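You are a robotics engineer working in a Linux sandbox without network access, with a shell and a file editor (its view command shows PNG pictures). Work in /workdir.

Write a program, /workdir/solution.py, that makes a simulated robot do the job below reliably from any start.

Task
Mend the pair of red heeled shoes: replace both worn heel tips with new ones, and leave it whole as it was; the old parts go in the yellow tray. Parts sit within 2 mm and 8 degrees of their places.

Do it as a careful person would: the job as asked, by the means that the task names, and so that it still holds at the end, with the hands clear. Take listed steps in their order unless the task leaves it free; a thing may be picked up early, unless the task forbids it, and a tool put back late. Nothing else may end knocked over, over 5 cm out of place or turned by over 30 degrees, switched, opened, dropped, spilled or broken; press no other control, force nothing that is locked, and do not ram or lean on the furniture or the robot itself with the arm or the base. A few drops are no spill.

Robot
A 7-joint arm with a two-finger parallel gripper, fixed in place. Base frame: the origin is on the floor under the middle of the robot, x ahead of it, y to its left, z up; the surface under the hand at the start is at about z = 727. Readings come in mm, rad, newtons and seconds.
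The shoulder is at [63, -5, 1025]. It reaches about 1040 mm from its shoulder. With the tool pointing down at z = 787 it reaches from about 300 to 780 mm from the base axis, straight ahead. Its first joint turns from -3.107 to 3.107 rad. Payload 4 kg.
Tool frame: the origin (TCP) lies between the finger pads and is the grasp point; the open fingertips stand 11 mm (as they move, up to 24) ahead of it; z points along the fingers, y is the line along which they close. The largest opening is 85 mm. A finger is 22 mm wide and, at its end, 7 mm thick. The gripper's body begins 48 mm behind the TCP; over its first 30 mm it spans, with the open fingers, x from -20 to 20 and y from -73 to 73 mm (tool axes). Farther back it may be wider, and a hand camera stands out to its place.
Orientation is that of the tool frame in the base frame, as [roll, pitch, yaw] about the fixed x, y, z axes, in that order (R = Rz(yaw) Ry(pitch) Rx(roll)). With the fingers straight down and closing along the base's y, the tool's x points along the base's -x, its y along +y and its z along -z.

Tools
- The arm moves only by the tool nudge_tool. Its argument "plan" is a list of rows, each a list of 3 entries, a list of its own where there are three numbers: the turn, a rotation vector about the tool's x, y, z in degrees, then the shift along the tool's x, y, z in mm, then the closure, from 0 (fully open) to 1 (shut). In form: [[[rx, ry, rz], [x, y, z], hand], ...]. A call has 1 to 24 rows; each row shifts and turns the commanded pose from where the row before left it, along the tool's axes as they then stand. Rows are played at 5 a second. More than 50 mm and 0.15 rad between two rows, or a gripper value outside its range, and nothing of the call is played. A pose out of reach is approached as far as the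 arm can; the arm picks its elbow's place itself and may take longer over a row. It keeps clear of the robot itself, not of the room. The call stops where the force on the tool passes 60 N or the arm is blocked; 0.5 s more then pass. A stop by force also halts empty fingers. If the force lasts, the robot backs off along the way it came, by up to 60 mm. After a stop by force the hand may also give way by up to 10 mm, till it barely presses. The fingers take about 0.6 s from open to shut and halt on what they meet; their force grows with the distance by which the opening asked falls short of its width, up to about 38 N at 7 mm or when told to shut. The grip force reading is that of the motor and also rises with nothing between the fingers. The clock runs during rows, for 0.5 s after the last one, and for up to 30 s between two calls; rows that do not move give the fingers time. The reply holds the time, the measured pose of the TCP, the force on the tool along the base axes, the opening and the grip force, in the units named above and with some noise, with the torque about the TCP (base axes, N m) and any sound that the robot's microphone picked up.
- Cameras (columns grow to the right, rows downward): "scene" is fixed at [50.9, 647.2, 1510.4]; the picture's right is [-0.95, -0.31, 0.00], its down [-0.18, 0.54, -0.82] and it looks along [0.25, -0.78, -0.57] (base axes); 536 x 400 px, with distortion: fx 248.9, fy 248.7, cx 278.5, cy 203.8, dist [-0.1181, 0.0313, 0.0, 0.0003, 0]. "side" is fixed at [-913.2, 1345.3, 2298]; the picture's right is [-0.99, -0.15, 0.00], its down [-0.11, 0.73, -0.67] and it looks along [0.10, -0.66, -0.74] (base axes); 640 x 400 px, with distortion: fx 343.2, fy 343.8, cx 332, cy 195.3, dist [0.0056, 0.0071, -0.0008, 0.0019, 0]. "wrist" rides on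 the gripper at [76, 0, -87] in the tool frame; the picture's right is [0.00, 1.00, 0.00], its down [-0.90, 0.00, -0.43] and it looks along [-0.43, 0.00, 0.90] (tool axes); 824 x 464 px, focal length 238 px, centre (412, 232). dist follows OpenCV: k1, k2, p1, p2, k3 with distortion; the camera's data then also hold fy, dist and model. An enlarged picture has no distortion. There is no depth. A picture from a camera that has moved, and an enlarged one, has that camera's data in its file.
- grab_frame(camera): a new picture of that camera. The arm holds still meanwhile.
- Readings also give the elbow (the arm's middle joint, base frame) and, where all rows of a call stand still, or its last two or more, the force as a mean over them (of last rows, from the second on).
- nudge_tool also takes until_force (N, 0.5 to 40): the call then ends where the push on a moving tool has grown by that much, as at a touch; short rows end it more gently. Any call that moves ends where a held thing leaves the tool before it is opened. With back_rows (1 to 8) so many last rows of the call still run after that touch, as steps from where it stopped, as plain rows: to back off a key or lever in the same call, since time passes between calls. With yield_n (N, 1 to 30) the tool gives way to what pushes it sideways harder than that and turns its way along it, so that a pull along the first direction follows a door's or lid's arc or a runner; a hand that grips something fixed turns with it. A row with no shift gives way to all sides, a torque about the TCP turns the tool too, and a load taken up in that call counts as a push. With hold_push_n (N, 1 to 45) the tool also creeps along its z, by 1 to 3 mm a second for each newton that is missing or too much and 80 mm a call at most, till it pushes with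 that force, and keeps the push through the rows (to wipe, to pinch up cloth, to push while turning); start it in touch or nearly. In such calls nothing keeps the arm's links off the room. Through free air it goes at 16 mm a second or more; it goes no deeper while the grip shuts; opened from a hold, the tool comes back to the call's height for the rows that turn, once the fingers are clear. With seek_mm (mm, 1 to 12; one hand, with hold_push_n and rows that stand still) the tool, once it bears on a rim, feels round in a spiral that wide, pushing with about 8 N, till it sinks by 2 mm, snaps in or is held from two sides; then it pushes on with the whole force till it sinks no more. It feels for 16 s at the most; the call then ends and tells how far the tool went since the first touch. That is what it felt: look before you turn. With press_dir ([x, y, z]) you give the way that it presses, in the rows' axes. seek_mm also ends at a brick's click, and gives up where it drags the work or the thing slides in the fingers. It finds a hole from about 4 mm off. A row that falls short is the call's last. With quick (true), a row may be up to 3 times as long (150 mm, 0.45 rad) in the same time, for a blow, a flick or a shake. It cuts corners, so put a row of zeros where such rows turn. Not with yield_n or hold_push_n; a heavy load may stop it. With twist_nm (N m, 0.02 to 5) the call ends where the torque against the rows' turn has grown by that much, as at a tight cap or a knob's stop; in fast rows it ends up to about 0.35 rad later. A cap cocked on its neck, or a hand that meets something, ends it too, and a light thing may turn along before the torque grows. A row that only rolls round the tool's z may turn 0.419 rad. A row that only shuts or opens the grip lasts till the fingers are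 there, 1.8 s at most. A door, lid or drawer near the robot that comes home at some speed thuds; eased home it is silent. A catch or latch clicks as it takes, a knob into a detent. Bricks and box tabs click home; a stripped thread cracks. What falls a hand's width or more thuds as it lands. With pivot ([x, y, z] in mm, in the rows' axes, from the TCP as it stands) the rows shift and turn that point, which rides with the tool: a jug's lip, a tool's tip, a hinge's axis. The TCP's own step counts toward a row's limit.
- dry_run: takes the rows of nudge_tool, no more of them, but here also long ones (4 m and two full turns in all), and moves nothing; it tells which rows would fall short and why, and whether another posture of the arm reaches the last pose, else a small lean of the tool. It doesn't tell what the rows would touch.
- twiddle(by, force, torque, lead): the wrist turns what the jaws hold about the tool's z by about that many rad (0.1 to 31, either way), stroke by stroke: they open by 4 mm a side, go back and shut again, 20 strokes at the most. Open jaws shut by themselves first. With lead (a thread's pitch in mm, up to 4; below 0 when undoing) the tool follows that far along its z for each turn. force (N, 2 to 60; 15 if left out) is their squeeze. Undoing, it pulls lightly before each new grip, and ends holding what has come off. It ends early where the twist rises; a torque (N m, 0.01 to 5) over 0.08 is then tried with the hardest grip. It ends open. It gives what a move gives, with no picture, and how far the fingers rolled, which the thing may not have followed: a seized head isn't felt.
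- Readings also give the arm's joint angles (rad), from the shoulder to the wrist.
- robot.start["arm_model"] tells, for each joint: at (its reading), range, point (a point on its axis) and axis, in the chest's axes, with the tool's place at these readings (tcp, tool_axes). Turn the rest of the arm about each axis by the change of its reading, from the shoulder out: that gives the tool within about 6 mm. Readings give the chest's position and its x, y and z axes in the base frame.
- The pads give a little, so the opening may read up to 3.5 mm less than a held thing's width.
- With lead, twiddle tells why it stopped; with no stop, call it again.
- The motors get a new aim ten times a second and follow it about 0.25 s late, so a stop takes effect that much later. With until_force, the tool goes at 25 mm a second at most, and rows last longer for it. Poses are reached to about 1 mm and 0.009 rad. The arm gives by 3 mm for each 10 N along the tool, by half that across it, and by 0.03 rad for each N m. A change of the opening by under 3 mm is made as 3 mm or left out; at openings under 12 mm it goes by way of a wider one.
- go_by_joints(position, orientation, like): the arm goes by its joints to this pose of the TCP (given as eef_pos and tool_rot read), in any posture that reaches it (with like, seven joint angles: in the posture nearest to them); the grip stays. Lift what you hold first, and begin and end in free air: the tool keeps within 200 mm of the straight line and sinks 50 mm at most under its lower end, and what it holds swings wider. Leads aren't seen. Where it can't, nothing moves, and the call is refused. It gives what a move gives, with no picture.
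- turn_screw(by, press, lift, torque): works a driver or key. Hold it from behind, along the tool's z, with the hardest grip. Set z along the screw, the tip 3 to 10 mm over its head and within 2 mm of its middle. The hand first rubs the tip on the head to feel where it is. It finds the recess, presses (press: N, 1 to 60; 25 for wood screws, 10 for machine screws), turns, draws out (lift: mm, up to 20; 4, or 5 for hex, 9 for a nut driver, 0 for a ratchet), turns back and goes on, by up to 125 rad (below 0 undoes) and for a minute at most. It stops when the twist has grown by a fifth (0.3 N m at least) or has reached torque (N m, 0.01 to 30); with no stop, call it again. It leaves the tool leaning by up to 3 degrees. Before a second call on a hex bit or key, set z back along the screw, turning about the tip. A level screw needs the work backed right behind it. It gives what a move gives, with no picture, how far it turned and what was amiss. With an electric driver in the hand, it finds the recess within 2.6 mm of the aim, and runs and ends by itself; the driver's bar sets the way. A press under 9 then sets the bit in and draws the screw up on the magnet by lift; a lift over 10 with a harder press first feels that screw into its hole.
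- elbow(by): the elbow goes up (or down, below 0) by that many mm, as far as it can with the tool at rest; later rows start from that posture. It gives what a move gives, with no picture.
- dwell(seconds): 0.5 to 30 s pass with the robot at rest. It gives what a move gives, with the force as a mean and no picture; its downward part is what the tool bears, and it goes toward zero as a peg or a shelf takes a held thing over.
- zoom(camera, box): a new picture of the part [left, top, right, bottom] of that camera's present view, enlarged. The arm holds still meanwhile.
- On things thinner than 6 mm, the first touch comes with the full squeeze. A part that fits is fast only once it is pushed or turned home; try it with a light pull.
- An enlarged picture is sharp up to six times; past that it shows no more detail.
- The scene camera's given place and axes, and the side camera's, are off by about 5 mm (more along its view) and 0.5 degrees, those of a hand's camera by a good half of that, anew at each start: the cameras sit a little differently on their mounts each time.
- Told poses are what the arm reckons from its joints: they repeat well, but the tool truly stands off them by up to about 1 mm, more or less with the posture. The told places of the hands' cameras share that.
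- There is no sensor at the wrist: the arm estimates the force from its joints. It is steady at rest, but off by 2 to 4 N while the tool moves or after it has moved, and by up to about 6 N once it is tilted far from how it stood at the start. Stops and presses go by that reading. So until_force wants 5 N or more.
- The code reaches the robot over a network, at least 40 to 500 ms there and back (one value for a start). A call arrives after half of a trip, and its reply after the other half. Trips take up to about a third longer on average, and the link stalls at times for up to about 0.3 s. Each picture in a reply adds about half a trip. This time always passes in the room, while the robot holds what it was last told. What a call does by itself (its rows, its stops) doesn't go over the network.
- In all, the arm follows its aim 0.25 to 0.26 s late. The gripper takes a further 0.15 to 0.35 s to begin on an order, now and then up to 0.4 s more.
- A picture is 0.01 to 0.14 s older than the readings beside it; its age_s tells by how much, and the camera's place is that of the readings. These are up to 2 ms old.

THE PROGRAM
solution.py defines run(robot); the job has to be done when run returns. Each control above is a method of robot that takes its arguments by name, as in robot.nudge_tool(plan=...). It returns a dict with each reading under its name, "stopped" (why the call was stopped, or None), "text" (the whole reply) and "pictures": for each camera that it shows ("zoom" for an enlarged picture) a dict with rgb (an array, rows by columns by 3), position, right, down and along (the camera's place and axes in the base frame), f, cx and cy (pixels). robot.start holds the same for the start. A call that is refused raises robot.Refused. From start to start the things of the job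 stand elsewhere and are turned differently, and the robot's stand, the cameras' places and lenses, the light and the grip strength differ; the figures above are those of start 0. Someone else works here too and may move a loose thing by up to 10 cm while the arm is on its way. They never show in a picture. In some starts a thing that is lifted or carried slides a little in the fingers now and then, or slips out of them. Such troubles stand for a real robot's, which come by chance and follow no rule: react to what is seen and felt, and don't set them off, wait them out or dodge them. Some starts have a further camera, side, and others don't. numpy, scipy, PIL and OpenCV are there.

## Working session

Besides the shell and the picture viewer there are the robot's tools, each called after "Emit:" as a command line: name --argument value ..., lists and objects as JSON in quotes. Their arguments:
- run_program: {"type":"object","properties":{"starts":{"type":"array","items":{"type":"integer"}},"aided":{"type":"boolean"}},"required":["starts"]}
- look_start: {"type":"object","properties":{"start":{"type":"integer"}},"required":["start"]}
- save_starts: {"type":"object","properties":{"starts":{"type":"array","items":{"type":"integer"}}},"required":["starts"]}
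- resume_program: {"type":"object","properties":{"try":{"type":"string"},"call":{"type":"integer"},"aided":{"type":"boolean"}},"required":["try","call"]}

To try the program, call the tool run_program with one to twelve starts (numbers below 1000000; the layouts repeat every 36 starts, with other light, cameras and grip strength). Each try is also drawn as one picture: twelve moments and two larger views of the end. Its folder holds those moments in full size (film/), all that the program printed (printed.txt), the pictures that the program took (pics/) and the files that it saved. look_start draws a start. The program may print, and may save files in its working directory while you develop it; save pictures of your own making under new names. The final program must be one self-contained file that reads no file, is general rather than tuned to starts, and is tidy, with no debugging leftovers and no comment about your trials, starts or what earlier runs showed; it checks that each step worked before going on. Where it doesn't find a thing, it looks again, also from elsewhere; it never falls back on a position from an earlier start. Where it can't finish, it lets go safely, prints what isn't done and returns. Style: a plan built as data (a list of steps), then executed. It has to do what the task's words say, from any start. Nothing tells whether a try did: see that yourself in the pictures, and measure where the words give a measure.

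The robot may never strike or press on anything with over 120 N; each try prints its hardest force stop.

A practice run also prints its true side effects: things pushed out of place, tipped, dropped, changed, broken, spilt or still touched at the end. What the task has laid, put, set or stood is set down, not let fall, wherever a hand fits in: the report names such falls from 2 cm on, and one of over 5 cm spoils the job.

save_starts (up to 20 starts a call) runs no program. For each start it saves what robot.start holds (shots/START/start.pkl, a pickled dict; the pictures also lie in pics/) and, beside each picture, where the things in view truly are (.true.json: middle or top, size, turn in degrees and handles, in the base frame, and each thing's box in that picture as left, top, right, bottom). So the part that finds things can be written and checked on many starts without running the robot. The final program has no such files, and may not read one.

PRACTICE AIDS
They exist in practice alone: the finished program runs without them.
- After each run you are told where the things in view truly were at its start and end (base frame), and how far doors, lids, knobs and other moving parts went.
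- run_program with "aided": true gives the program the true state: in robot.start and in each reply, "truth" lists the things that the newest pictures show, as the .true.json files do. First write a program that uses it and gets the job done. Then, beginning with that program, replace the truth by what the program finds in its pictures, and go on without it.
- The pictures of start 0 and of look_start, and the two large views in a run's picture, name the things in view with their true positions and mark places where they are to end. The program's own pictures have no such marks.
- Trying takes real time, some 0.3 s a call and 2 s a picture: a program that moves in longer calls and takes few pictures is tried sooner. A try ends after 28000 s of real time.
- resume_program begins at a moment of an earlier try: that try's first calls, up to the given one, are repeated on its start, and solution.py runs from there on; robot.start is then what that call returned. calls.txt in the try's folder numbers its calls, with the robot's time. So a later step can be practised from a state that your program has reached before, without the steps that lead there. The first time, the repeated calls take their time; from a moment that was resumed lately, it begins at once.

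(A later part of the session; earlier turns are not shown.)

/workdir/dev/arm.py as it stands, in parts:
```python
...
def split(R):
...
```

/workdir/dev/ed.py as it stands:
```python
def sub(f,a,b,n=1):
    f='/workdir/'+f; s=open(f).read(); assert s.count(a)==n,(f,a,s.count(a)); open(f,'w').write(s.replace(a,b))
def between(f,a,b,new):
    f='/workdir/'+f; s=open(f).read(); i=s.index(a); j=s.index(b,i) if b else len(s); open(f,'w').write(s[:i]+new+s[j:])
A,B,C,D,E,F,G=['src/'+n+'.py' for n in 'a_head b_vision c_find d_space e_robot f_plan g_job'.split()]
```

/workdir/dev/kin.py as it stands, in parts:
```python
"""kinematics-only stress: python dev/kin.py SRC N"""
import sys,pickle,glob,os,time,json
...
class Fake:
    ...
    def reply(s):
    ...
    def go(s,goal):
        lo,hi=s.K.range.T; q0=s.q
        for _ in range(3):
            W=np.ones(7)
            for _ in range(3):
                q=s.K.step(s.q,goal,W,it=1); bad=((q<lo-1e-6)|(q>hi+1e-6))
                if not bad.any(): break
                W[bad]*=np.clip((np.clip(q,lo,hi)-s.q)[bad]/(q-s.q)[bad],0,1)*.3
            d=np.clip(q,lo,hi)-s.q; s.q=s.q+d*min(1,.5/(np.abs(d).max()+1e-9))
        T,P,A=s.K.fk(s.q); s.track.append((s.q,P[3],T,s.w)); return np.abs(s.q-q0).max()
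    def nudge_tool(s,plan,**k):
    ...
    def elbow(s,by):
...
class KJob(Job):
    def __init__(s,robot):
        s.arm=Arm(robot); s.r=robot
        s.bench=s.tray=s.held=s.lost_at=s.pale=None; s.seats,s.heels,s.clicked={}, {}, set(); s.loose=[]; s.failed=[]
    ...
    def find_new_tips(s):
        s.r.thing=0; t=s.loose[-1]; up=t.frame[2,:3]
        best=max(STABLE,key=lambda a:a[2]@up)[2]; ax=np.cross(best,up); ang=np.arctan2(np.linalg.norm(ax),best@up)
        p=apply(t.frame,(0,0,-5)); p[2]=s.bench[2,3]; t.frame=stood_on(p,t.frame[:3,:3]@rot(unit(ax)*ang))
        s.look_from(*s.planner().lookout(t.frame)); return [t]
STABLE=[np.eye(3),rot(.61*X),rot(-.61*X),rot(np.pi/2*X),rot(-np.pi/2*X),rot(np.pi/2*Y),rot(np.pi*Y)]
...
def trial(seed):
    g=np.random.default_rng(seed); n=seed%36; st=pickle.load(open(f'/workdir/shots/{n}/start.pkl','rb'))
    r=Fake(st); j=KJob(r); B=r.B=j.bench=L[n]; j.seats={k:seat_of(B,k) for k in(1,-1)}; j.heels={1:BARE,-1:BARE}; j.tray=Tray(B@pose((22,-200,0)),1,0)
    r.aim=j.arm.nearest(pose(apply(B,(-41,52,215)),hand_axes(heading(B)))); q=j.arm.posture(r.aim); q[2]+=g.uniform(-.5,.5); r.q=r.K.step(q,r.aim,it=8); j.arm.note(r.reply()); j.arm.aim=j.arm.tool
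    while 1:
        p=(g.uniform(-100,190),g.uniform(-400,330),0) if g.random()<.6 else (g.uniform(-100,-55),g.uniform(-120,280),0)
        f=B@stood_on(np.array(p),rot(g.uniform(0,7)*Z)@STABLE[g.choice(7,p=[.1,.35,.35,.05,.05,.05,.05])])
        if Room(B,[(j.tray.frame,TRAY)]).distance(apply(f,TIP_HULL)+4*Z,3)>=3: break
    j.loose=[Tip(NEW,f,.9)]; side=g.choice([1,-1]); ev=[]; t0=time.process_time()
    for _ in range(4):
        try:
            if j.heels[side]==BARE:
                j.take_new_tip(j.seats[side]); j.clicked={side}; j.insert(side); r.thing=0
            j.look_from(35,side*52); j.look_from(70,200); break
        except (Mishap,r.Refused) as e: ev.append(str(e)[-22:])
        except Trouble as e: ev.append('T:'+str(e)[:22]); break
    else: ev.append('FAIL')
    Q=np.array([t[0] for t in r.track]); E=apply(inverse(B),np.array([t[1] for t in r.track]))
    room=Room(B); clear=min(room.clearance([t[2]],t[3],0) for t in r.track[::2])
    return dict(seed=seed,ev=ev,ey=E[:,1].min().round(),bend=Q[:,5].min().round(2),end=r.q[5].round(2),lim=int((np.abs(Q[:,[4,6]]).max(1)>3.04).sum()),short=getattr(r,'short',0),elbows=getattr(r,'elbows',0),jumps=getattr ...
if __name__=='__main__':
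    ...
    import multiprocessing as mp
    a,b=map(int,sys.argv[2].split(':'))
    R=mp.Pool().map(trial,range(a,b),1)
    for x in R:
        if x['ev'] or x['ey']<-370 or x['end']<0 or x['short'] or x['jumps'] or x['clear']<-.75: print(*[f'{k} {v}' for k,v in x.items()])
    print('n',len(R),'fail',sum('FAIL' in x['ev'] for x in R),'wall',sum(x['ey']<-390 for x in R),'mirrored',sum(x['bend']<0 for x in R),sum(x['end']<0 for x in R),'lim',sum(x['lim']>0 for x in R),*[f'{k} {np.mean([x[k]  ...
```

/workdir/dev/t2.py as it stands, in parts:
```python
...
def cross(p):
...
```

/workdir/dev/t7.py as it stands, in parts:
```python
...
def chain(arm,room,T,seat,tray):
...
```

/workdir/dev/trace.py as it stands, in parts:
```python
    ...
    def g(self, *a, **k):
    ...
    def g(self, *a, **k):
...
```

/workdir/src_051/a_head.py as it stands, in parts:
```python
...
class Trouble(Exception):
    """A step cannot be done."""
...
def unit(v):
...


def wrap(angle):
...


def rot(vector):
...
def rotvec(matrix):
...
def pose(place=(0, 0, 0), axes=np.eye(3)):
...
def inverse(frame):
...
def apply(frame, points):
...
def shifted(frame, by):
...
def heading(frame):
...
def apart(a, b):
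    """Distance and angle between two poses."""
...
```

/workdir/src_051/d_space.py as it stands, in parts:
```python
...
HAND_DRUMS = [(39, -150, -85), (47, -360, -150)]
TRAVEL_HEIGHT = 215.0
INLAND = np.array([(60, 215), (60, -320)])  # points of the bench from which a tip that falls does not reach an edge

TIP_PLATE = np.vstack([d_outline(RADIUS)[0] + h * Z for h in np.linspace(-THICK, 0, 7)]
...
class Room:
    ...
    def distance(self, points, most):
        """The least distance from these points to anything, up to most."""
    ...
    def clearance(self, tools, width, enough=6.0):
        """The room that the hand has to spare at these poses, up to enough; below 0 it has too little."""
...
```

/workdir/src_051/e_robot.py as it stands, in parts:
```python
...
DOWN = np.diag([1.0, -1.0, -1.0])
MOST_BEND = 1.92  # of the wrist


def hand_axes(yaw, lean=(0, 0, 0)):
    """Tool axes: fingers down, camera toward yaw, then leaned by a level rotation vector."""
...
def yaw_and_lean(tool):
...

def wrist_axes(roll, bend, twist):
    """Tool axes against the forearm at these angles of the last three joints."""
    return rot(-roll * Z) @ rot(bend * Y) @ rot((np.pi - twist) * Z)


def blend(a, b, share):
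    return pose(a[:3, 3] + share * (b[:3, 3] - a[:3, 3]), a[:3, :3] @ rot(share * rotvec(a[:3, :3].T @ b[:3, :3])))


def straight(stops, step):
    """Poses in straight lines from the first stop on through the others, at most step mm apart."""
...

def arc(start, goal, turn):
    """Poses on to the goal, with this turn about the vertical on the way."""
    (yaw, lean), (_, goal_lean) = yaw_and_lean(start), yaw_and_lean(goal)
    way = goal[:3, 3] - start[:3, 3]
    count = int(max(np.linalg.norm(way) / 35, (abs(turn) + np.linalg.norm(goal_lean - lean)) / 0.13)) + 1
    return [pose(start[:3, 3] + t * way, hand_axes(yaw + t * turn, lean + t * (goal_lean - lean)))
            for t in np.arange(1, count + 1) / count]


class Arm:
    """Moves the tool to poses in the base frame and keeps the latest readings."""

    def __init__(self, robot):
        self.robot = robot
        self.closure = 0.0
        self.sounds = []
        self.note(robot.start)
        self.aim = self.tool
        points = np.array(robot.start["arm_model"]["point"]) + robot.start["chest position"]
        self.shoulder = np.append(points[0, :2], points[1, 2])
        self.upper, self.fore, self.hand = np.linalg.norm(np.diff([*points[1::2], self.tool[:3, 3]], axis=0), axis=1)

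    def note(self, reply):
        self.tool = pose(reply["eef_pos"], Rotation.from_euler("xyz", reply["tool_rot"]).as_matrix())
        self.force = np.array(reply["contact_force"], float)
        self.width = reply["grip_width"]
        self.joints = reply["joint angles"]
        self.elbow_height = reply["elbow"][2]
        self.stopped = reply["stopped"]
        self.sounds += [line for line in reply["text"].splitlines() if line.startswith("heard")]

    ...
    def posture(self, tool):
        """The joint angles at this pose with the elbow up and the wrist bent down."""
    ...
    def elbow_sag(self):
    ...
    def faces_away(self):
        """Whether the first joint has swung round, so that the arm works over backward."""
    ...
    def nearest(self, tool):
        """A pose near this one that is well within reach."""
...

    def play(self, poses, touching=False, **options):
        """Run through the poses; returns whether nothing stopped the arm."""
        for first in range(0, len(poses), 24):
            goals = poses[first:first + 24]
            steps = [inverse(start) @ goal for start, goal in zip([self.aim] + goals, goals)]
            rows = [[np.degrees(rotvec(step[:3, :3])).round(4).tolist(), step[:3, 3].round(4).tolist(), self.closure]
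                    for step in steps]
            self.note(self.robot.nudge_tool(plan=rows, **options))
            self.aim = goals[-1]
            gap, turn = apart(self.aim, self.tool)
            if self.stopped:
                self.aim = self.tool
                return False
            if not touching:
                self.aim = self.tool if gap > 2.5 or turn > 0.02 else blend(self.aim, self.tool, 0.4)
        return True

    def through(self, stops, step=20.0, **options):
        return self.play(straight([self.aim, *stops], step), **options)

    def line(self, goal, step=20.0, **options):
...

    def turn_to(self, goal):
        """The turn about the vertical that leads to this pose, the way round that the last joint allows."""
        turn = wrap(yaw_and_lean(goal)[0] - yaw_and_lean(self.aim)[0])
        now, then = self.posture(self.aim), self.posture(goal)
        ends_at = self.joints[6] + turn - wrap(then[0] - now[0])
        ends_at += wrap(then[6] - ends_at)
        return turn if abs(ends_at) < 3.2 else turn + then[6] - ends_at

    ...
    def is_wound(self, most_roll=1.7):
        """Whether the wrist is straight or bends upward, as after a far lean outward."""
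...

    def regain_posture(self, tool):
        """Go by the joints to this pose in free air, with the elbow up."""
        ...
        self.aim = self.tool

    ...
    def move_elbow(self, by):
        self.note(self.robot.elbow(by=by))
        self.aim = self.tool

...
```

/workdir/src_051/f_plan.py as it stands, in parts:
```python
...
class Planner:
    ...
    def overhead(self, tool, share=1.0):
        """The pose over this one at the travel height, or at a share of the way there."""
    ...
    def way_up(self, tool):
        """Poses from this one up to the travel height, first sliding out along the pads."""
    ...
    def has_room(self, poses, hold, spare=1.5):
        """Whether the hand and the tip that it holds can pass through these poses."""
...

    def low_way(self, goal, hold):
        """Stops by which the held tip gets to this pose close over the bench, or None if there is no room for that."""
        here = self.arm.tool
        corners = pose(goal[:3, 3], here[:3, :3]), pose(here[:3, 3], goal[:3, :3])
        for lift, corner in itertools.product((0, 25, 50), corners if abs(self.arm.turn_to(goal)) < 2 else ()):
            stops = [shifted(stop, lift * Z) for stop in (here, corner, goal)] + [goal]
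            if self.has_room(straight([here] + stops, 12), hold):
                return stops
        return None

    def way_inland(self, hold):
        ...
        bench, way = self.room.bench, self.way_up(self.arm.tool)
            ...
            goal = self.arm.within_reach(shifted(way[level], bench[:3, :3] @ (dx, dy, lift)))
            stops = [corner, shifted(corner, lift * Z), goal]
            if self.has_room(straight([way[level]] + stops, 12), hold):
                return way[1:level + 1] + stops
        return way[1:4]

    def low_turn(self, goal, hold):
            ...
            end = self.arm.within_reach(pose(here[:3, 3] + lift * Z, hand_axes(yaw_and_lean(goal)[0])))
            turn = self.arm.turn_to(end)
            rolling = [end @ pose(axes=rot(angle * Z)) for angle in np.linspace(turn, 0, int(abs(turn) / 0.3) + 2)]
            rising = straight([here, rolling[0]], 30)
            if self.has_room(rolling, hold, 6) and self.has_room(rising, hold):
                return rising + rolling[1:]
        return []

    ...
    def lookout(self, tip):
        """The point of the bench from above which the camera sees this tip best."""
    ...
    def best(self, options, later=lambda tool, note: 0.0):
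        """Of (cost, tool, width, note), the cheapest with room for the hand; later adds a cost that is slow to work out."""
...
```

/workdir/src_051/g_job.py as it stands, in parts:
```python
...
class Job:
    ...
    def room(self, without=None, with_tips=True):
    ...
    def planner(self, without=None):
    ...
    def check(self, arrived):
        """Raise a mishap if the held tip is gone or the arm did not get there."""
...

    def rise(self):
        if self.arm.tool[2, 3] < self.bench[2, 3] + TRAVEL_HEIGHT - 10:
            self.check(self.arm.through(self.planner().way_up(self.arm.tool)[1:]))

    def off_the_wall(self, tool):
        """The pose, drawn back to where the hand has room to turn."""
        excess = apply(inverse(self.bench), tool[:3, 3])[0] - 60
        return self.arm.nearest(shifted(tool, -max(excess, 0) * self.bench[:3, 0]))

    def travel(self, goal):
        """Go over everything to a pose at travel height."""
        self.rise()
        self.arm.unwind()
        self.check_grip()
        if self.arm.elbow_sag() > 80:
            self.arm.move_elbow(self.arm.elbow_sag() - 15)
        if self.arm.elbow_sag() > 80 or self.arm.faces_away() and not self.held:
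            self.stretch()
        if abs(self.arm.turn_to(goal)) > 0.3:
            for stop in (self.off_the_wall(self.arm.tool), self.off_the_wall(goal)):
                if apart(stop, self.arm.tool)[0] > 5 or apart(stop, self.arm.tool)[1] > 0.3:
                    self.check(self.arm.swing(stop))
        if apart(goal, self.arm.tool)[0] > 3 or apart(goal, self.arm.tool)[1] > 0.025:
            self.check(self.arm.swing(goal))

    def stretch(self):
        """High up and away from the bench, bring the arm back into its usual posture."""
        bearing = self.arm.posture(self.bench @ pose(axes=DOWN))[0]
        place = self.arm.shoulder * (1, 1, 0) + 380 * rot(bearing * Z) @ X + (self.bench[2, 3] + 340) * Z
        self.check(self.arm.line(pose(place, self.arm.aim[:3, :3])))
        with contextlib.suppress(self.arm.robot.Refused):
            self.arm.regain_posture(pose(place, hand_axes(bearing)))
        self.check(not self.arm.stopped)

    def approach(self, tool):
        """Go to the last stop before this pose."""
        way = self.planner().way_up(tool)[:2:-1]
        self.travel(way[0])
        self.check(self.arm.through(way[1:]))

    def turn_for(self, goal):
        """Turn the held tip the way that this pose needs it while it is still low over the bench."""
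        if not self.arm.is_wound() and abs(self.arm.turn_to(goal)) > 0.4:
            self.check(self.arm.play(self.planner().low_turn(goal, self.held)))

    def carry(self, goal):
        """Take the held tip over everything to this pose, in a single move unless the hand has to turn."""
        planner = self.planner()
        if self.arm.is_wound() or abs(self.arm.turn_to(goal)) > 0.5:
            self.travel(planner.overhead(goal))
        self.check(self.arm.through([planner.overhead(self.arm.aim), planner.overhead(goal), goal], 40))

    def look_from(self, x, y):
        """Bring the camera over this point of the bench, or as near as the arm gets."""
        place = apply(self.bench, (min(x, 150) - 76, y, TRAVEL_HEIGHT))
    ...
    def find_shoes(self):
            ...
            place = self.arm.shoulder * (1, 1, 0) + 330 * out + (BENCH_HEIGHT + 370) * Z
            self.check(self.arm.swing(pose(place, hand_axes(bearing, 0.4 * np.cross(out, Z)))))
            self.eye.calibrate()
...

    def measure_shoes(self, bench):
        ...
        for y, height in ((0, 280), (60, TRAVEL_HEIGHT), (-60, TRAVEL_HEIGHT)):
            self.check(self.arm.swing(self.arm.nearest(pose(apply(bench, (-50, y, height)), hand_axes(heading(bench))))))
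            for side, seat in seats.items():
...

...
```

```bash
cd /workdir/dev && sed -i 's/self.has_room(rising, hold)/self.has_room([here] + rising, hold)/' ../src_051/f_plan.py && python - <<'E'
from ed import *
sub('dev/kin.py','/(q-s.q)[bad],0,1)','/((q-s.q)[bad]+1e-12),0,1)')
sub('dev/kin.py',"q[2]+=g.uniform(-.5,.5); r.q=r.K.step(q,r.aim,it=8)","q[2]+=g.uniform(-.5,.5); r.q=np.clip(r.K.step(q,r.aim,it=8),*r.K.range.T)")
between(E,'def wrist_axes','def blend','')
between(E,'def arc(','class Arm','''def turns_between(start, goal):
    """The turns about the vertical that lead from one pose to the other: the short and the long way round."""
    turn = wrap(yaw_and_lean(goal)[0] - yaw_and_lean(start)[0])
    return turn, turn - np.copysign(2 * np.pi, turn)


def arc(start, goal, turn, detour=0 * Z):
    """Poses on to the goal, with this turn about the vertical on the way and a further lean halfway."""
    (yaw, lean), (_, goal_lean) = yaw_and_lean(start), yaw_and_lean(goal)
    way, tilt = goal[:3, 3] - start[:3, 3], goal_lean - lean
    angle = abs(turn) + np.linalg.norm(tilt) + 2 * np.linalg.norm(detour)
    count = int(max(np.linalg.norm(way) / 35, angle / 0.13)) + 1
    return [pose(start[:3, 3] + t * way, hand_axes(yaw + t * turn, lean + t * tilt + 2 * min(t, 1 - t) * detour))
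            for t in np.arange(1, count + 1) / count]


class Chain:
    """A model of the arm's joints, to work out beforehand what they will do on a way."""

    def __init__(self, start, tool):
        model, chest = start["arm_model"], pose(start["chest position"], np.transpose(start["chest axes"]))
        self.tool, self.rest, self.ends = tool, np.array(model["at"]), np.transpose(model["range"])
        self.points, self.axes = apply(chest, model["point"]), unit(model["axis"] @ chest[:3, :3].T)

    def at(self, joints):
        """The tool's pose at these angles, and the points and axes of the joints."""
        frame, points, axes = np.eye(4), [], []
        for point, axis, turn in zip(self.points, self.axes, rot(self.axes * (joints - self.rest)[:, None])):
            frame = frame @ pose(point - turn @ point, turn)
            points.append(apply(frame, point))
            axes.append(frame[:3, :3] @ axis)
        return frame @ self.tool, np.array(points), np.array(axes)

    def follow(self, joints, poses):
        """The angles and the elbow's place at each pose, for joints that turn no more than they have to."""
        angles, elbows = [], []
        for goal in np.repeat(poses, 2, axis=0):
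            tool, points, axes = self.at(joints)
            levers = np.hstack([np.cross(axes, tool[:3, 3] - points) / 1000, axes])
            miss = np.append((goal[:3, 3] - tool[:3, 3]) / 1000, rotvec(goal[:3, :3] @ tool[:3, :3].T))
            joints = joints + levers @ np.linalg.solve(levers.T @ levers + 1e-4 * np.eye(6), miss)
            angles.append(joints)
            elbows.append(points[3])
        return np.array(angles[1::2]), np.array(elbows[1::2])


''')
sub(E,'''        points = np.array(robot.start["arm_model"]["point"]) + robot.start["chest position"]
''','''        self.chain = Chain(robot.start, self.tool)
        points = self.chain.points
''')
sub(E,'self.joints = reply["joint angles"]','self.joints = np.array(reply["joint angles"])')
between(E,'    def play(','    def through','''    def play(self, poses, touching=False, **options):
        """Run through the poses; returns whether the arm was neither stopped nor fell far short."""
        for first in range(0, len(poses), 24):
            goals = poses[first:first + 24]
            steps = [inverse(start) @ goal for start, goal in zip([self.aim] + goals, goals)]
            rows = [[np.degrees(rotvec(step[:3, :3])).round(4).tolist(), step[:3, 3].round(4).tolist(), self.closure]
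                    for step in steps]
            self.note(self.robot.nudge_tool(plan=rows, **options))
            self.aim = goals[-1]
            gap, turn = (0, 0) if touching else apart(self.aim, self.tool)
            if self.stopped or gap > 8 or turn > 0.06:
                self.aim = self.tool
                return False
        if poses and not touching:
            self.aim = self.tool if gap > 2.5 or turn > 0.02 else blend(self.aim, self.tool, 0.4)
        return True

''')
between(E,'    def turn_to(','    def regain_posture','''    def tangle(self, poses):
        """How far (rad) these poses would take a joint past its end, and up to 1 more if they leave the wrist bent back."""
        angles = self.chain.follow(self.joints, poses)[0]
        return np.abs(angles - np.clip(angles, *self.chain.ends)).max() + np.clip(0.4 - 3 * angles[-1, 5], 0, 1)

    def effort(self, poses):
        return len(poses) + 250 * self.tangle(poses)

    def turn_to(self, goal):
        """The turn about the vertical that leads to this pose, the way round that the joints allow."""
        return min(turns_between(self.aim, goal), key=lambda turn: self.effort(arc(self.aim, goal, turn)))

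    def way_to(self, goal, is_free):
        """Poses through free air to the goal; the hand leans on the way if that keeps the wrist from tangling."""
        ways = [arc(self.aim, goal, self.turn_to(goal))]
        if self.tangle(ways[0]) > 0.15:
            ways += filter(is_free, (arc(self.aim, goal, turn, detour)
                                     for turn in turns_between(self.aim, goal) for detour in DETOURS))
        return min(ways, key=self.effort)

''')
sub(E,'MOST_BEND = 1.92  # of the wrist\n','''MOST_BEND = 1.92  # of the wrist
DETOURS = [lean * rot(eighth * np.pi / 4 * Z) @ X for lean in (0.4, 0.8) for eighth in range(8)]
''')
sub(E,'self.robot.elbow(by=by)','self.robot.elbow(by=min(by, 400))')

sub(F,'''    def low_way(self''','''    def elbow_is_clear(self, poses):
        return self.room.distance(self.arm.chain.follow(self.arm.joints, poses)[1], ELBOW_ROOM) >= ELBOW_ROOM

    def can_follow(self, poses):
        """Whether the joints and the elbow can follow these poses from where they are now."""
        return self.arm.tangle(poses) < 0.15 and self.elbow_is_clear(poses)

    def low_way(self''')
sub(F,'''corners if abs(self.arm.turn_to(goal)) < 2 else ()):
            stops = [shifted(stop, lift * Z) for stop in (here, corner, goal)] + [goal]
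            if self.has_room(straight([here] + stops, 12), hold):
''','''corners):
            stops = [shifted(stop, lift * Z) for stop in (here, corner, goal)] + [goal]
            if self.has_room(straight([here] + stops, 12), hold) and self.can_follow(straight([here] + stops, 30)):
''')
sub(F,'''            stops = [corner, shifted(corner, lift * Z), goal]
            if self.has_room(straight([way[level]] + stops, 12), hold):
                return way[1:level + 1] + stops
''','''            stops = way[:level + 1] + [corner, shifted(corner, lift * Z), goal]
            if self.has_room(straight(stops[level:], 12), hold) and self.can_follow(straight(stops, 30)):
                return stops[1:]
''')
sub(F,'''        here = self.arm.tool
        for lift in np.arange(''','''        here = self.arm.tool
        for lift in np.arange(''')
sub(F,'''            turn = self.arm.turn_to(end)
            rolling = [end @ pose(axes=rot(angle * Z)) for angle in np.linspace(turn, 0, int(abs(turn) / 0.3) + 2)]
            rising = straight([here, rolling[0]], 30)
            if self.has_room(rolling, hold, 6) and self.has_room(rising, hold):
                return rising + rolling[1:]
''','''            for turn in turns_between(here, end):
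                rolling = [end @ pose(axes=rot(angle * Z)) for angle in np.linspace(turn, 0, int(abs(turn) / 0.22) + 2)]
                poses = straight([here, rolling[0]], 30) + rolling[1:]
                if self.can_follow(poses):
                    if self.has_room(rolling, hold, 6) and self.has_room(poses, hold):
                        return poses
                    break
''')
sub(D,'TRAVEL_HEIGHT = 215.0\n','TRAVEL_HEIGHT = 215.0\nELBOW_ROOM = 110.0\n')

between(G,'    def rise(','    def approach','''    def rise(self):
        if self.arm.tool[2, 3] < self.bench[2, 3] + TRAVEL_HEIGHT - 10:
            self.arm.through(self.planner().way_up(self.arm.tool)[1:])
            self.check(not self.arm.stopped)

    def swing(self, goal):
        """Go to a pose in free air, with the elbow raised first if it would come near a wall."""
        def is_free(poses):
            return self.bench is not None and self.room().clearance(poses[::2], self.arm.width) >= 6

        for _ in range(3):
            if np.less(apart(self.arm.tool, goal), (3, 0.025)).all():
                return
            if self.bench is not None and not self.planner().elbow_is_clear(self.arm.way_to(goal, is_free)):
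                self.arm.move_elbow(self.arm.elbow_sag())
            self.arm.play(self.arm.way_to(goal, is_free))
            self.check(not self.arm.stopped)
        self.check(np.less(apart(self.arm.tool, goal), (3, 0.025)).all())

    def off_the_walls(self, tool):
        """The pose, drawn back to where the hand and the elbow have room for a turn."""
        x, y, z = apply(inverse(self.bench), tool[:3, 3])
        return self.arm.nearest(pose(apply(self.bench, (min(x, 60), max(y, -240), z)), tool[:3, :3]))

    def travel(self, goal):
        """Go over everything to a pose at travel height."""
        self.rise()
        if self.arm.elbow_sag() > 80:
            self.arm.move_elbow(self.arm.elbow_sag() - 15)
        if self.arm.elbow_sag() > 80 or self.arm.faces_away() and not self.held:
            self.stretch()
        if abs(self.arm.turn_to(goal)) > 0.3:
            for stop in (self.off_the_walls(self.arm.tool), self.off_the_walls(goal)):
                if np.greater(apart(stop, self.arm.tool), (5, 0.3)).any():
                    self.swing(stop)
        self.swing(goal)

    def stretch(self):
        """High up and away from the bench, bring the arm back into its usual posture."""
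        bearing = self.arm.posture(self.bench @ pose(axes=DOWN))[0]
        place = self.arm.shoulder * (1, 1, 0) + 380 * rot(bearing * Z) @ X + (self.bench[2, 3] + 340) * Z
        self.arm.line(pose(place, self.arm.aim[:3, :3]))
        self.check(not self.arm.stopped)
        with contextlib.suppress(self.arm.robot.Refused):
            self.arm.regain_posture(pose(place, hand_axes(bearing)))
        self.check(not self.arm.stopped)

''')
sub(G,'if not self.arm.is_wound() and abs(self.arm.turn_to(goal)) > 0.4:','if abs(self.arm.turn_to(goal)) > 0.4:')
sub(G,'''        planner = self.planner()
        if self.arm.is_wound() or abs(self.arm.turn_to(goal)) > 0.5:
            self.travel(planner.overhead(goal))
        self.check(self.arm.through([planner.overhead(self.arm.aim), planner.overhead(goal), goal], 40))
''','''        planner = self.planner()
        poses = straight([self.arm.aim, planner.overhead(self.arm.aim), planner.overhead(goal), goal], 40)
        if abs(self.arm.turn_to(goal)) > 0.5 or not planner.can_follow(poses):
            self.travel(planner.overhead(goal))
            poses = straight([self.arm.aim, goal], 40)
        self.check(self.arm.play(poses))
''')
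sub(G,'self.check(self.arm.swing(pose(place, hand_axes(bearing, 0.4 * np.cross(out, Z)))))','self.swing(pose(place, hand_axes(bearing, 0.4 * np.cross(out, Z))))')
sub(G,'self.check(self.arm.swing(self.arm.nearest(pose(apply(bench, (-50, y, height)), hand_axes(heading(bench))))))','self.swing(self.arm.nearest(pose(apply(bench, (-50, y, height)), hand_axes(heading(bench)))))')
E
cd ..; time python dev/kin.py src v3 | tail -3; (python dev/kin.py src_051 0:150 > v/kin_old.txt 2>&1; python dev/kin.py src 0:150 > v/kin_new.txt 2>&1)
```

```text
2 [-41.  52. 215.] yaw 0 lean 0 [-0.31  0.48 -0.41  1.59  0.21  1.12 -0.26] [-314.  -26.  661.] w44 0 travel.swing
5 [ -6. 200. 215.] yaw 0 lean 0 [ 0.02  0.63 -0.4   1.34  0.25  1.23 -0.54] [-257.   42.  629.] w44 0 travel.swing
{'seed': 3, 'ev': [], 'ey': np.float64(-250.0), 'bend': np.float64(0.49), 'end': np.float64(1.23), 'lim': 0, 'short': 0, 'elbows': 0, 'jumps': 0, 'clear': 0, 't': 58, 'hold': 20, 'cpu': 3}
Still running in the background as job /tmp/bash_jobs.1000/0b7f468297d1 (pid 8278).
real	0m3.342s
user	0m3.146s
sys	0m0.086s
```

```bash
cd /workdir; cut -c1-220 v/kin_old.txt; echo; cut -c1-220 v/kin_new.txt
```

```text
seed 0 ev ['t right in the fingers', 't right in the fingers', 't right in the fingers', 't right in the fingers', 'FAIL'] ey -286.0 bend 0.32 end 0.77 lim 0 short 0 elbows 1 jumps 0 clear -4.0 t 704 hold 191 cpu 120
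seed 2 ev ['t right in the fingers', 't right in the fingers', 't right in the fingers', 't right in the fingers', 'FAIL'] ey -47.0 bend 0.38 end 0.76 lim 0 short 0 elbows 0 jumps 0 clear 0 t 522 hold 165 cpu 179
seed 5 ev [] ey -350.0 bend -1.38 end 1.22 lim 15 short 0 elbows 2 jumps 1 clear 0 t 77 hold 19 cpu 2
seed 13 ev ['t right in the fingers', 't right in the fingers', 't right in the fingers', 't right in the fingers', 'FAIL'] ey 26.0 bend 0.35 end 1.24 lim 0 short 0 elbows 3 jumps 0 clear 0 t 577 hold 206 cpu 9
seed 21 ev ['t right in the fingers', 't right in the fingers', 't right in the fingers', 't right in the fingers', 'FAIL'] ey -137.0 bend 0.71 end 1.59 lim 0 short 0 elbows 1 jumps 0 clear 0 t 604 hold 230 cpu 23
seed 29 ev [] ey -226.0 bend 0.53 end 1.26 lim 0 short 0 elbows 0 jumps 0 clear -2.5 t 60 hold 22 cpu 0
seed 40 ev [] ey -230.0 bend 1.07 end 1.19 lim 0 short 0 elbows 0 jumps 0 clear -2.5 t 32 hold 8 cpu 0
seed 52 ev [] ey -231.0 bend -0.66 end 1.22 lim 0 short 0 elbows 0 jumps 0 clear -2.5 t 122 hold 43 cpu 9
seed 60 ev ['t right in the fingers', 't right in the fingers', 't right in the fingers', 't right in the fingers', 'FAIL'] ey -158.0 bend 0.37 end 1.48 lim 0 short 0 elbows 1 jumps 0 clear 0 t 555 hold 212 cpu 15
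seed 61 ev ['t right in the fingers', 't right in the fingers', 't right in the fingers', 't right in the fingers', 'FAIL'] ey 20.0 bend 0.52 end 1.6 lim 0 short 0 elbows 1 jumps 0 clear 0 t 548 hold 210 cpu 19
seed 62 ev ['T:the fingers have no ro'] ey 186.0 bend 1.01 end 1.01 lim 0 short 0 elbows 0 jumps 0 clear 0 t 2 hold 0 cpu 5
seed 79 ev [] ey -198.0 bend 0.21 end 1.34 lim 0 short 0 elbows 0 jumps 0 clear -2.5 t 60 hold 20 cpu 1
seed 89 ev ['T:there is no room to la'] ey 101.0 bend 0.73 end 0.73 lim 0 short 0 elbows 0 jumps 0 clear 0 t 18 hold 5 cpu 0
seed 91 ev ['t right in the fingers', 't right in the fingers', 't right in the fingers', 't right in the fingers', 'FAIL'] ey -51.0 bend 0.31 end 1.37 lim 0 short 0 elbows 2 jumps 0 clear 0 t 539 hold 200 cpu 7
seed 94 ev ['t right in the fingers', 't right in the fingers', 't right in the fingers', 't right in the fingers', 'FAIL'] ey -44.0 bend 0.55 end 0.85 lim 0 short 0 elbows 0 jumps 0 clear 0 t 586 hold 191 cpu 221
seed 97 ev ['t right in the fingers', 't right in the fingers', 't right in the fingers', 't right in the fingers', 'FAIL'] ey -84.0 bend 0.58 end 1.48 lim 0 short 0 elbows 2 jumps 0 clear 0 t 538 hold 202 cpu 7
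seed 102 ev ['t right in the fingers', 't right in the fingers', 't right in the fingers', 't right in the fingers', 'FAIL'] ey -19.0 bend 0.71 end 0.79 lim 0 short 0 elbows 0 jumps 0 clear 0 t 524 hold 168 cpu 142
seed 110 ev ['t right in the fingers', 't right in the fingers', 't right in the fingers', 't right in the fingers', 'FAIL'] ey 38.0 bend 0.39 end 0.92 lim 0 short 0 elbows 0 jumps 0 clear 0 t 563 hold 166 cpu 188
seed 111 ev ['t right in the fingers', 't right in the fingers', 't right in the fingers', 't right in the fingers', 'FAIL'] ey -42.0 bend 0.49 end 1.38 lim 0 short 0 elbows 2 jumps 0 clear 0 t 601 hold 215 cpu 18
seed 130 ev [] ey -119.0 bend -1.63 end 1.04 lim 14 short 0 elbows 1 jumps 1 clear -0.2 t 93 hold 30 cpu 1
seed 131 ev [] ey -371.0 bend -0.17 end 1.07 lim 0 short 0 elbows 1 jumps 0 clear 0 t 118 hold 42 cpu 7
seed 146 ev ['T:the fingers have no ro'] ey 60.0 bend 1.09 end 1.26 lim 0 short 0 elbows 0 jumps 0 clear 0 t 4 hold 0 cpu 3
n 150 fail 12 wall 0 mirrored 5 0 lim 6 elbows 0.13 t 86.13 hold 30.29 cpu 7.60

seed 0 ev ['t right in the fingers', 't right in the fingers', 't right in the fingers', 't right in the fingers', 'FAIL'] ey -353.0 bend 0.31 end 0.62 lim 0 short 0 elbows 1 jumps 0 clear -2.5 t 830 hold 257 cpu 201
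seed 2 ev ['t right in the fingers', 't right in the fingers', 't right in the fingers', 't right in the fingers', 'FAIL'] ey -47.0 bend 0.38 end 0.76 lim 0 short 0 elbows 0 jumps 0 clear 0 t 644 hold 166 cpu 207
seed 21 ev ['t right in the fingers', 't right in the fingers', 't right in the fingers', 't right in the fingers', 'FAIL'] ey -137.0 bend 0.71 end 1.59 lim 0 short 0 elbows 1 jumps 0 clear 0 t 604 hold 230 cpu 34
seed 29 ev [] ey -370.0 bend -0.68 end 1.26 lim 0 short 0 elbows 1 jumps 1 clear -2.5 t 70 hold 27 cpu 3
seed 40 ev [] ey -237.0 bend 1.07 end 1.18 lim 0 short 0 elbows 0 jumps 0 clear -2.5 t 34 hold 8 cpu 1
seed 51 ev ['t right in the fingers', 't right in the fingers', 't right in the fingers', 't right in the fingers', 'FAIL'] ey -23.0 bend 0.25 end 1.56 lim 6 short 0 elbows 1 jumps 0 clear 0 t 548 hold 204 cpu 10
seed 60 ev ['t right in the fingers', 't right in the fingers', 't right in the fingers', 't right in the fingers', 'FAIL'] ey -158.0 bend 0.37 end 1.48 lim 0 short 0 elbows 1 jumps 0 clear 0 t 555 hold 212 cpu 30
seed 61 ev ['t right in the fingers', 't right in the fingers', 't right in the fingers', 't right in the fingers', 'FAIL'] ey 20.0 bend 0.41 end 1.62 lim 0 short 0 elbows 1 jumps 0 clear 0 t 545 hold 208 cpu 13
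seed 62 ev ['T:the fingers have no ro'] ey 186.0 bend 1.01 end 1.01 lim 0 short 0 elbows 0 jumps 0 clear 0 t 2 hold 0 cpu 5
seed 79 ev [] ey -203.0 bend 0.21 end 1.33 lim 0 short 0 elbows 0 jumps 0 clear -2.5 t 67 hold 20 cpu 2
seed 81 ev ['t right in the fingers', 't right in the fingers', 't right in the fingers', 't right in the fingers', 'FAIL'] ey -314.0 bend 0.18 end 1.01 lim 0 short 0 elbows 3 jumps 0 clear 0 t 756 hold 198 cpu 210
seed 89 ev ['T:there is no room to la'] ey 101.0 bend 0.73 end 0.73 lim 0 short 0 elbows 0 jumps 0 clear 0 t 18 hold 5 cpu 1
seed 91 ev ['t right in the fingers', 't right in the fingers', 't right in the fingers', 't right in the fingers', 'FAIL'] ey -51.0 bend 0.31 end 1.37 lim 0 short 0 elbows 2 jumps 0 clear 0 t 539 hold 200 cpu 10
seed 94 ev ['t right in the fingers', 't right in the fingers', 't right in the fingers', 't right in the fingers', 'FAIL'] ey -44.0 bend 0.53 end 0.63 lim 0 short 0 elbows 0 jumps 0 clear 0 t 714 hold 191 cpu 447
seed 97 ev ['t right in the fingers', 't right in the fingers', 't right in the fingers', 't right in the fingers', 'FAIL'] ey -84.0 bend 0.58 end 1.48 lim 0 short 0 elbows 2 jumps 0 clear 0 t 538 hold 202 cpu 10
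seed 102 ev ['t right in the fingers', 't right in the fingers', 't right in the fingers', 't right in the fingers', 'FAIL'] ey -19.0 bend 0.71 end 0.79 lim 0 short 0 elbows 0 jumps 0 clear 0 t 643 hold 169 cpu 170
seed 110 ev ['t right in the fingers', 't right in the fingers', 't right in the fingers', 't right in the fingers', 'FAIL'] ey 38.0 bend 0.4 end 0.91 lim 0 short 0 elbows 0 jumps 0 clear 0 t 686 hold 167 cpu 228
seed 111 ev ['t right in the fingers', 't right in the fingers', 't right in the fingers', 't right in the fingers', 'FAIL'] ey 3.0 bend 0.49 end 1.44 lim 0 short 0 elbows 2 jumps 0 clear 0 t 540 hold 206 cpu 12
seed 146 ev ['T:the fingers have no ro'] ey 60.0 bend 1.09 end 1.26 lim 0 short 0 elbows 0 jumps 0 clear 0 t 4 hold 0 cpu 3
n 150 fail 13 wall 0 mirrored 3 0 lim 6 elbows 0.12 t 94.69 hold 31.95 cpu 12.68
```

```bash
cd /workdir/dev && python - <<'E'
from ed import *
sub('dev/kin.py',"        s.look_from(*s.planner().lookout(t.frame)); return [t]","""        s.hist.append(f"{up.round(2)}>{best.round(1)}@{apply(inverse(s.bench),p)[:2].round()}/{np.degrees(wrap(np.arctan2(*(t.frame[1::-1,2] if abs(best[2])<.9 else t.frame[1::-1,0]))-heading(s.bench))):.0f}".replace('  ',' '))
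        if len(s.hist)>7: raise Trouble('FAIL')
        s.look_from(*s.planner().lookout(t.frame)); return [t]""")
sub('dev/kin.py',"s.arm=Arm(robot); s.r=robot","s.arm=Arm(robot); s.r=robot; s.hist=[]")
sub('dev/kin.py',"sum('FAIL' in x['ev']","sum('FAIL' in str(x['ev'])")
sub('dev/kin.py',"return dict(seed=seed,","return dict(seed=seed,hist=j.hist[:5] if ev else len(j.hist),")
sub('dev/kin.py',"    a,b=map(int,sys.argv[2].split(':'))\n    R=mp.Pool().map(trial,range(a,b),1)","    R=mp.Pool().map(trial,range(*map(int,sys.argv[2].split(':'))) if ':' in sys.argv[2] else eval(sys.argv[2]+','),1)")
E
cd ..; time python dev/kin.py src 0,2,21,51,60,61,62,81,89,91,94,97,102,110,111,146 | sed 's/ ev .*//; s/  */ /g'
```

```text
seed 0 hist ['[-1. 0. 0.]>[-1. 0. 0.]@[ -88. -388.]/-34', '[-0.83 -0. 0.56]>[-1. 0. 0.]@[ 32. -328.]/-123', '[-0.83 -0. 0.56]>[-1. 0. 0.]@[ 3. -298.]/-153', '[-0.83 -0. 0.56]>[-1. 0. 0.]@[ 63. -298.]/-153', '[-0.83 0. 0.56]>[-1. 0. 0.]@[ 63. -298.]/-153']
seed 2 hist ['[ 0. -0.57 0.82]>[ 0. -0.6 0.8]@[ 139. -330.]/-29', '[ 0. -0.57 0.82]>[ 0. -0.6 0.8]@[ 60. -326.]/-19', '[-0. -0.57 0.82]>[ 0. -0.6 0.8]@[ 60. -330.]/-49', '[ 0. -0.57 0.82]>[ 0. -0.6 0.8]@[ 60. -330.]/-49', '[ 0. -0.57 0.82]>[ 0. -0.6 0.8]@[ 60. -330.]/-49']
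seed 21 hist ['[-0. 0. -1.]>[-0. 0. -1.]@[-70. -86.]/73', '[-0.99 0. -0.11]>[-1. 0. 0.]@[ 0. 239.]/-57', '[-0.83 -0. 0.56]>[-1. 0. 0.]@[ -2. 242.]/-56', '[-0.83 -0. 0.56]>[-1. 0. 0.]@[ -2. 242.]/-57', '[-0.83 0. 0.56]>[-1. 0. 0.]@[ -2. 242.]/-57']
seed 51 hist ['[-1. 0. 0.]>[-1. 0. 0.]@[-69. 49.]/-163', '[-0.83 0. 0.56]>[-1. 0. 0.]@[ 28. 243.]/-62', '[-0.83 0. 0.56]>[-1. 0. 0.]@[ 28. 242.]/-32', '[-0.83 0. 0.56]>[-1. 0. 0.]@[ 28. 242.]/-32', '[-0.83 0. 0.56]>[-1. 0. 0.]@[ 28. 242.]/-32']
seed 60 hist ['[-1. 0. 0.]>[-1. 0. 0.]@[-100. -2.]/41', '[-0.83 0. 0.56]>[-1. 0. 0.]@[ -2. 243.]/-37', '[-0.83 0. 0.56]>[-1. 0. 0.]@[ -2. 243.]/-37', '[-0.83 0. 0.56]>[-1. 0. 0.]@[ -2. 243.]/-37', '[-0.83 0. 0.56]>[-1. 0. 0.]@[ -2. 243.]/-37']
seed 61 hist ['[-0. 0. -1.]>[-0. 0. -1.]@[-71. 165.]/-6', '[-1. -0. 0.04]>[-1. 0. 0.]@[-30. 240.]/-55', '[-0.83 0. 0.56]>[-1. 0. 0.]@[ 27. 242.]/-25', '[-0.83 0. 0.56]>[-1. 0. 0.]@[ 27. 242.]/-25', '[-0.83 0. 0.56]>[-1. 0. 0.]@[ 27. 242.]/-25']
seed 62 hist ['[-1. 0. 0.]>[-1. 0. 0.]@[-65. -9.]/-82']
seed 81 hist ['[-1. 0. 0.]>[-1. 0. 0.]@[ -69. -197.]/18', '[-0.83 -0. 0.56]>[-1. 0. 0.]@[ -3. -329.]/-20', '[-0.83 -0. 0.56]>[-1. 0. 0.]@[ 31. -299.]/39', '[-0.83 0. 0.56]>[-1. 0. 0.]@[ 61. -327.]/-110', '[-0.83 0. 0.56]>[-1. 0. 0.]@[ 61. -327.]/-111']
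seed 89 hist ['[-1. 0. 0.]>[-1. 0. 0.]@[ -67. -112.]/-143']
seed 91 hist ['[-1. 0. 0.]>[-1. 0. 0.]@[-62. -3.]/-25', '[-0.83 -0. 0.56]>[-1. 0. 0.]@[ 28. 242.]/-32', '[-0.83 0. 0.56]>[-1. 0. 0.]@[ 28. 242.]/-32', '[-0.83 0. 0.56]>[-1. 0. 0.]@[ 28. 242.]/-32', '[-0.83 0. 0.56]>[-1. 0. 0.]@[ 28. 242.]/-32']
seed 94 hist ['[0. 0.57 0.82]>[0. 0.6 0.8]@[ -65. -105.]/42', '[0. 0.96 0.27]>[0. 1. 0.]@[ 31. -329.]/101', '[-0. 0.96 0.27]>[0. 1. 0.]@[ 31. -329.]/101', '[0. 0.96 0.27]>[0. 1. 0.]@[ 31. -329.]/101', '[0. 0.96 0.27]>[0. 1. 0.]@[ 31. -329.]/101']
seed 97 hist ['[-1. 0. 0.]>[-1. 0. 0.]@[ -86. -149.]/-84', '[-0.83 -0. 0.56]>[-1. 0. 0.]@[ 28. 242.]/-55', '[-0.83 0. 0.56]>[-1. 0. 0.]@[ 27. 242.]/-25', '[-0.83 -0. 0.56]>[-1. 0. 0.]@[ 27. 242.]/-25', '[-0.83 -0. 0.56]>[-1. 0. 0.]@[ 27. 242.]/-25']
seed 102 hist ['[ 0. -0.57 0.82]>[ 0. -0.6 0.8]@[ 138. -182.]/5', '[ 0. -0.57 0.82]>[ 0. -0.6 0.8]@[ 32. -327.]/-54', '[ 0. -0.57 0.82]>[ 0. -0.6 0.8]@[ 32. -327.]/-54', '[-0. -0.57 0.82]>[ 0. -0.6 0.8]@[ 32. -327.]/-54', '[ 0. -0.57 0.82]>[ 0. -0.6 0.8]@[ 32. -327.]/-54']
seed 110 hist ['[ 0. -0.57 0.82]>[ 0. -0.6 0.8]@[ 104. -328.]/-91', '[-0. -0.57 0.82]>[ 0. -0.6 0.8]@[ 64. -330.]/-79', '[ 0. -0.57 0.82]>[ 0. -0.6 0.8]@[ 34. -330.]/-79', '[-0. -0.57 0.82]>[ 0. -0.6 0.8]@[ 34. -330.]/-79', '[-0. -0.57 0.82]>[ 0. -0.6 0.8]@[ 34. -330.]/-79']
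seed 111 hist ['[-1. 0. 0.]>[-1. 0. 0.]@[-98. 46.]/160', '[-0.83 -0. 0.56]>[-1. 0. 0.]@[ -2. 242.]/-54', '[-0.83 -0. 0.56]>[-1. 0. 0.]@[ 27. 242.]/-24', '[-0.83 0. 0.56]>[-1. 0. 0.]@[ 27. 242.]/-24', '[-0.83 -0. 0.56]>[-1. 0. 0.]@[ 27. 242.]/-24']
seed 146 hist ['[-1. 0. 0.]>[-1. 0. 0.]@[ 110. -339.]/29']
n 16 fail 13 wall 0 mirrored 0 0 lim 1 elbows 0.12 t 154.00 hold 51.56 cpu 36.12
real	5m18.492s
user	9m36.658s
sys	0m0.334s
```

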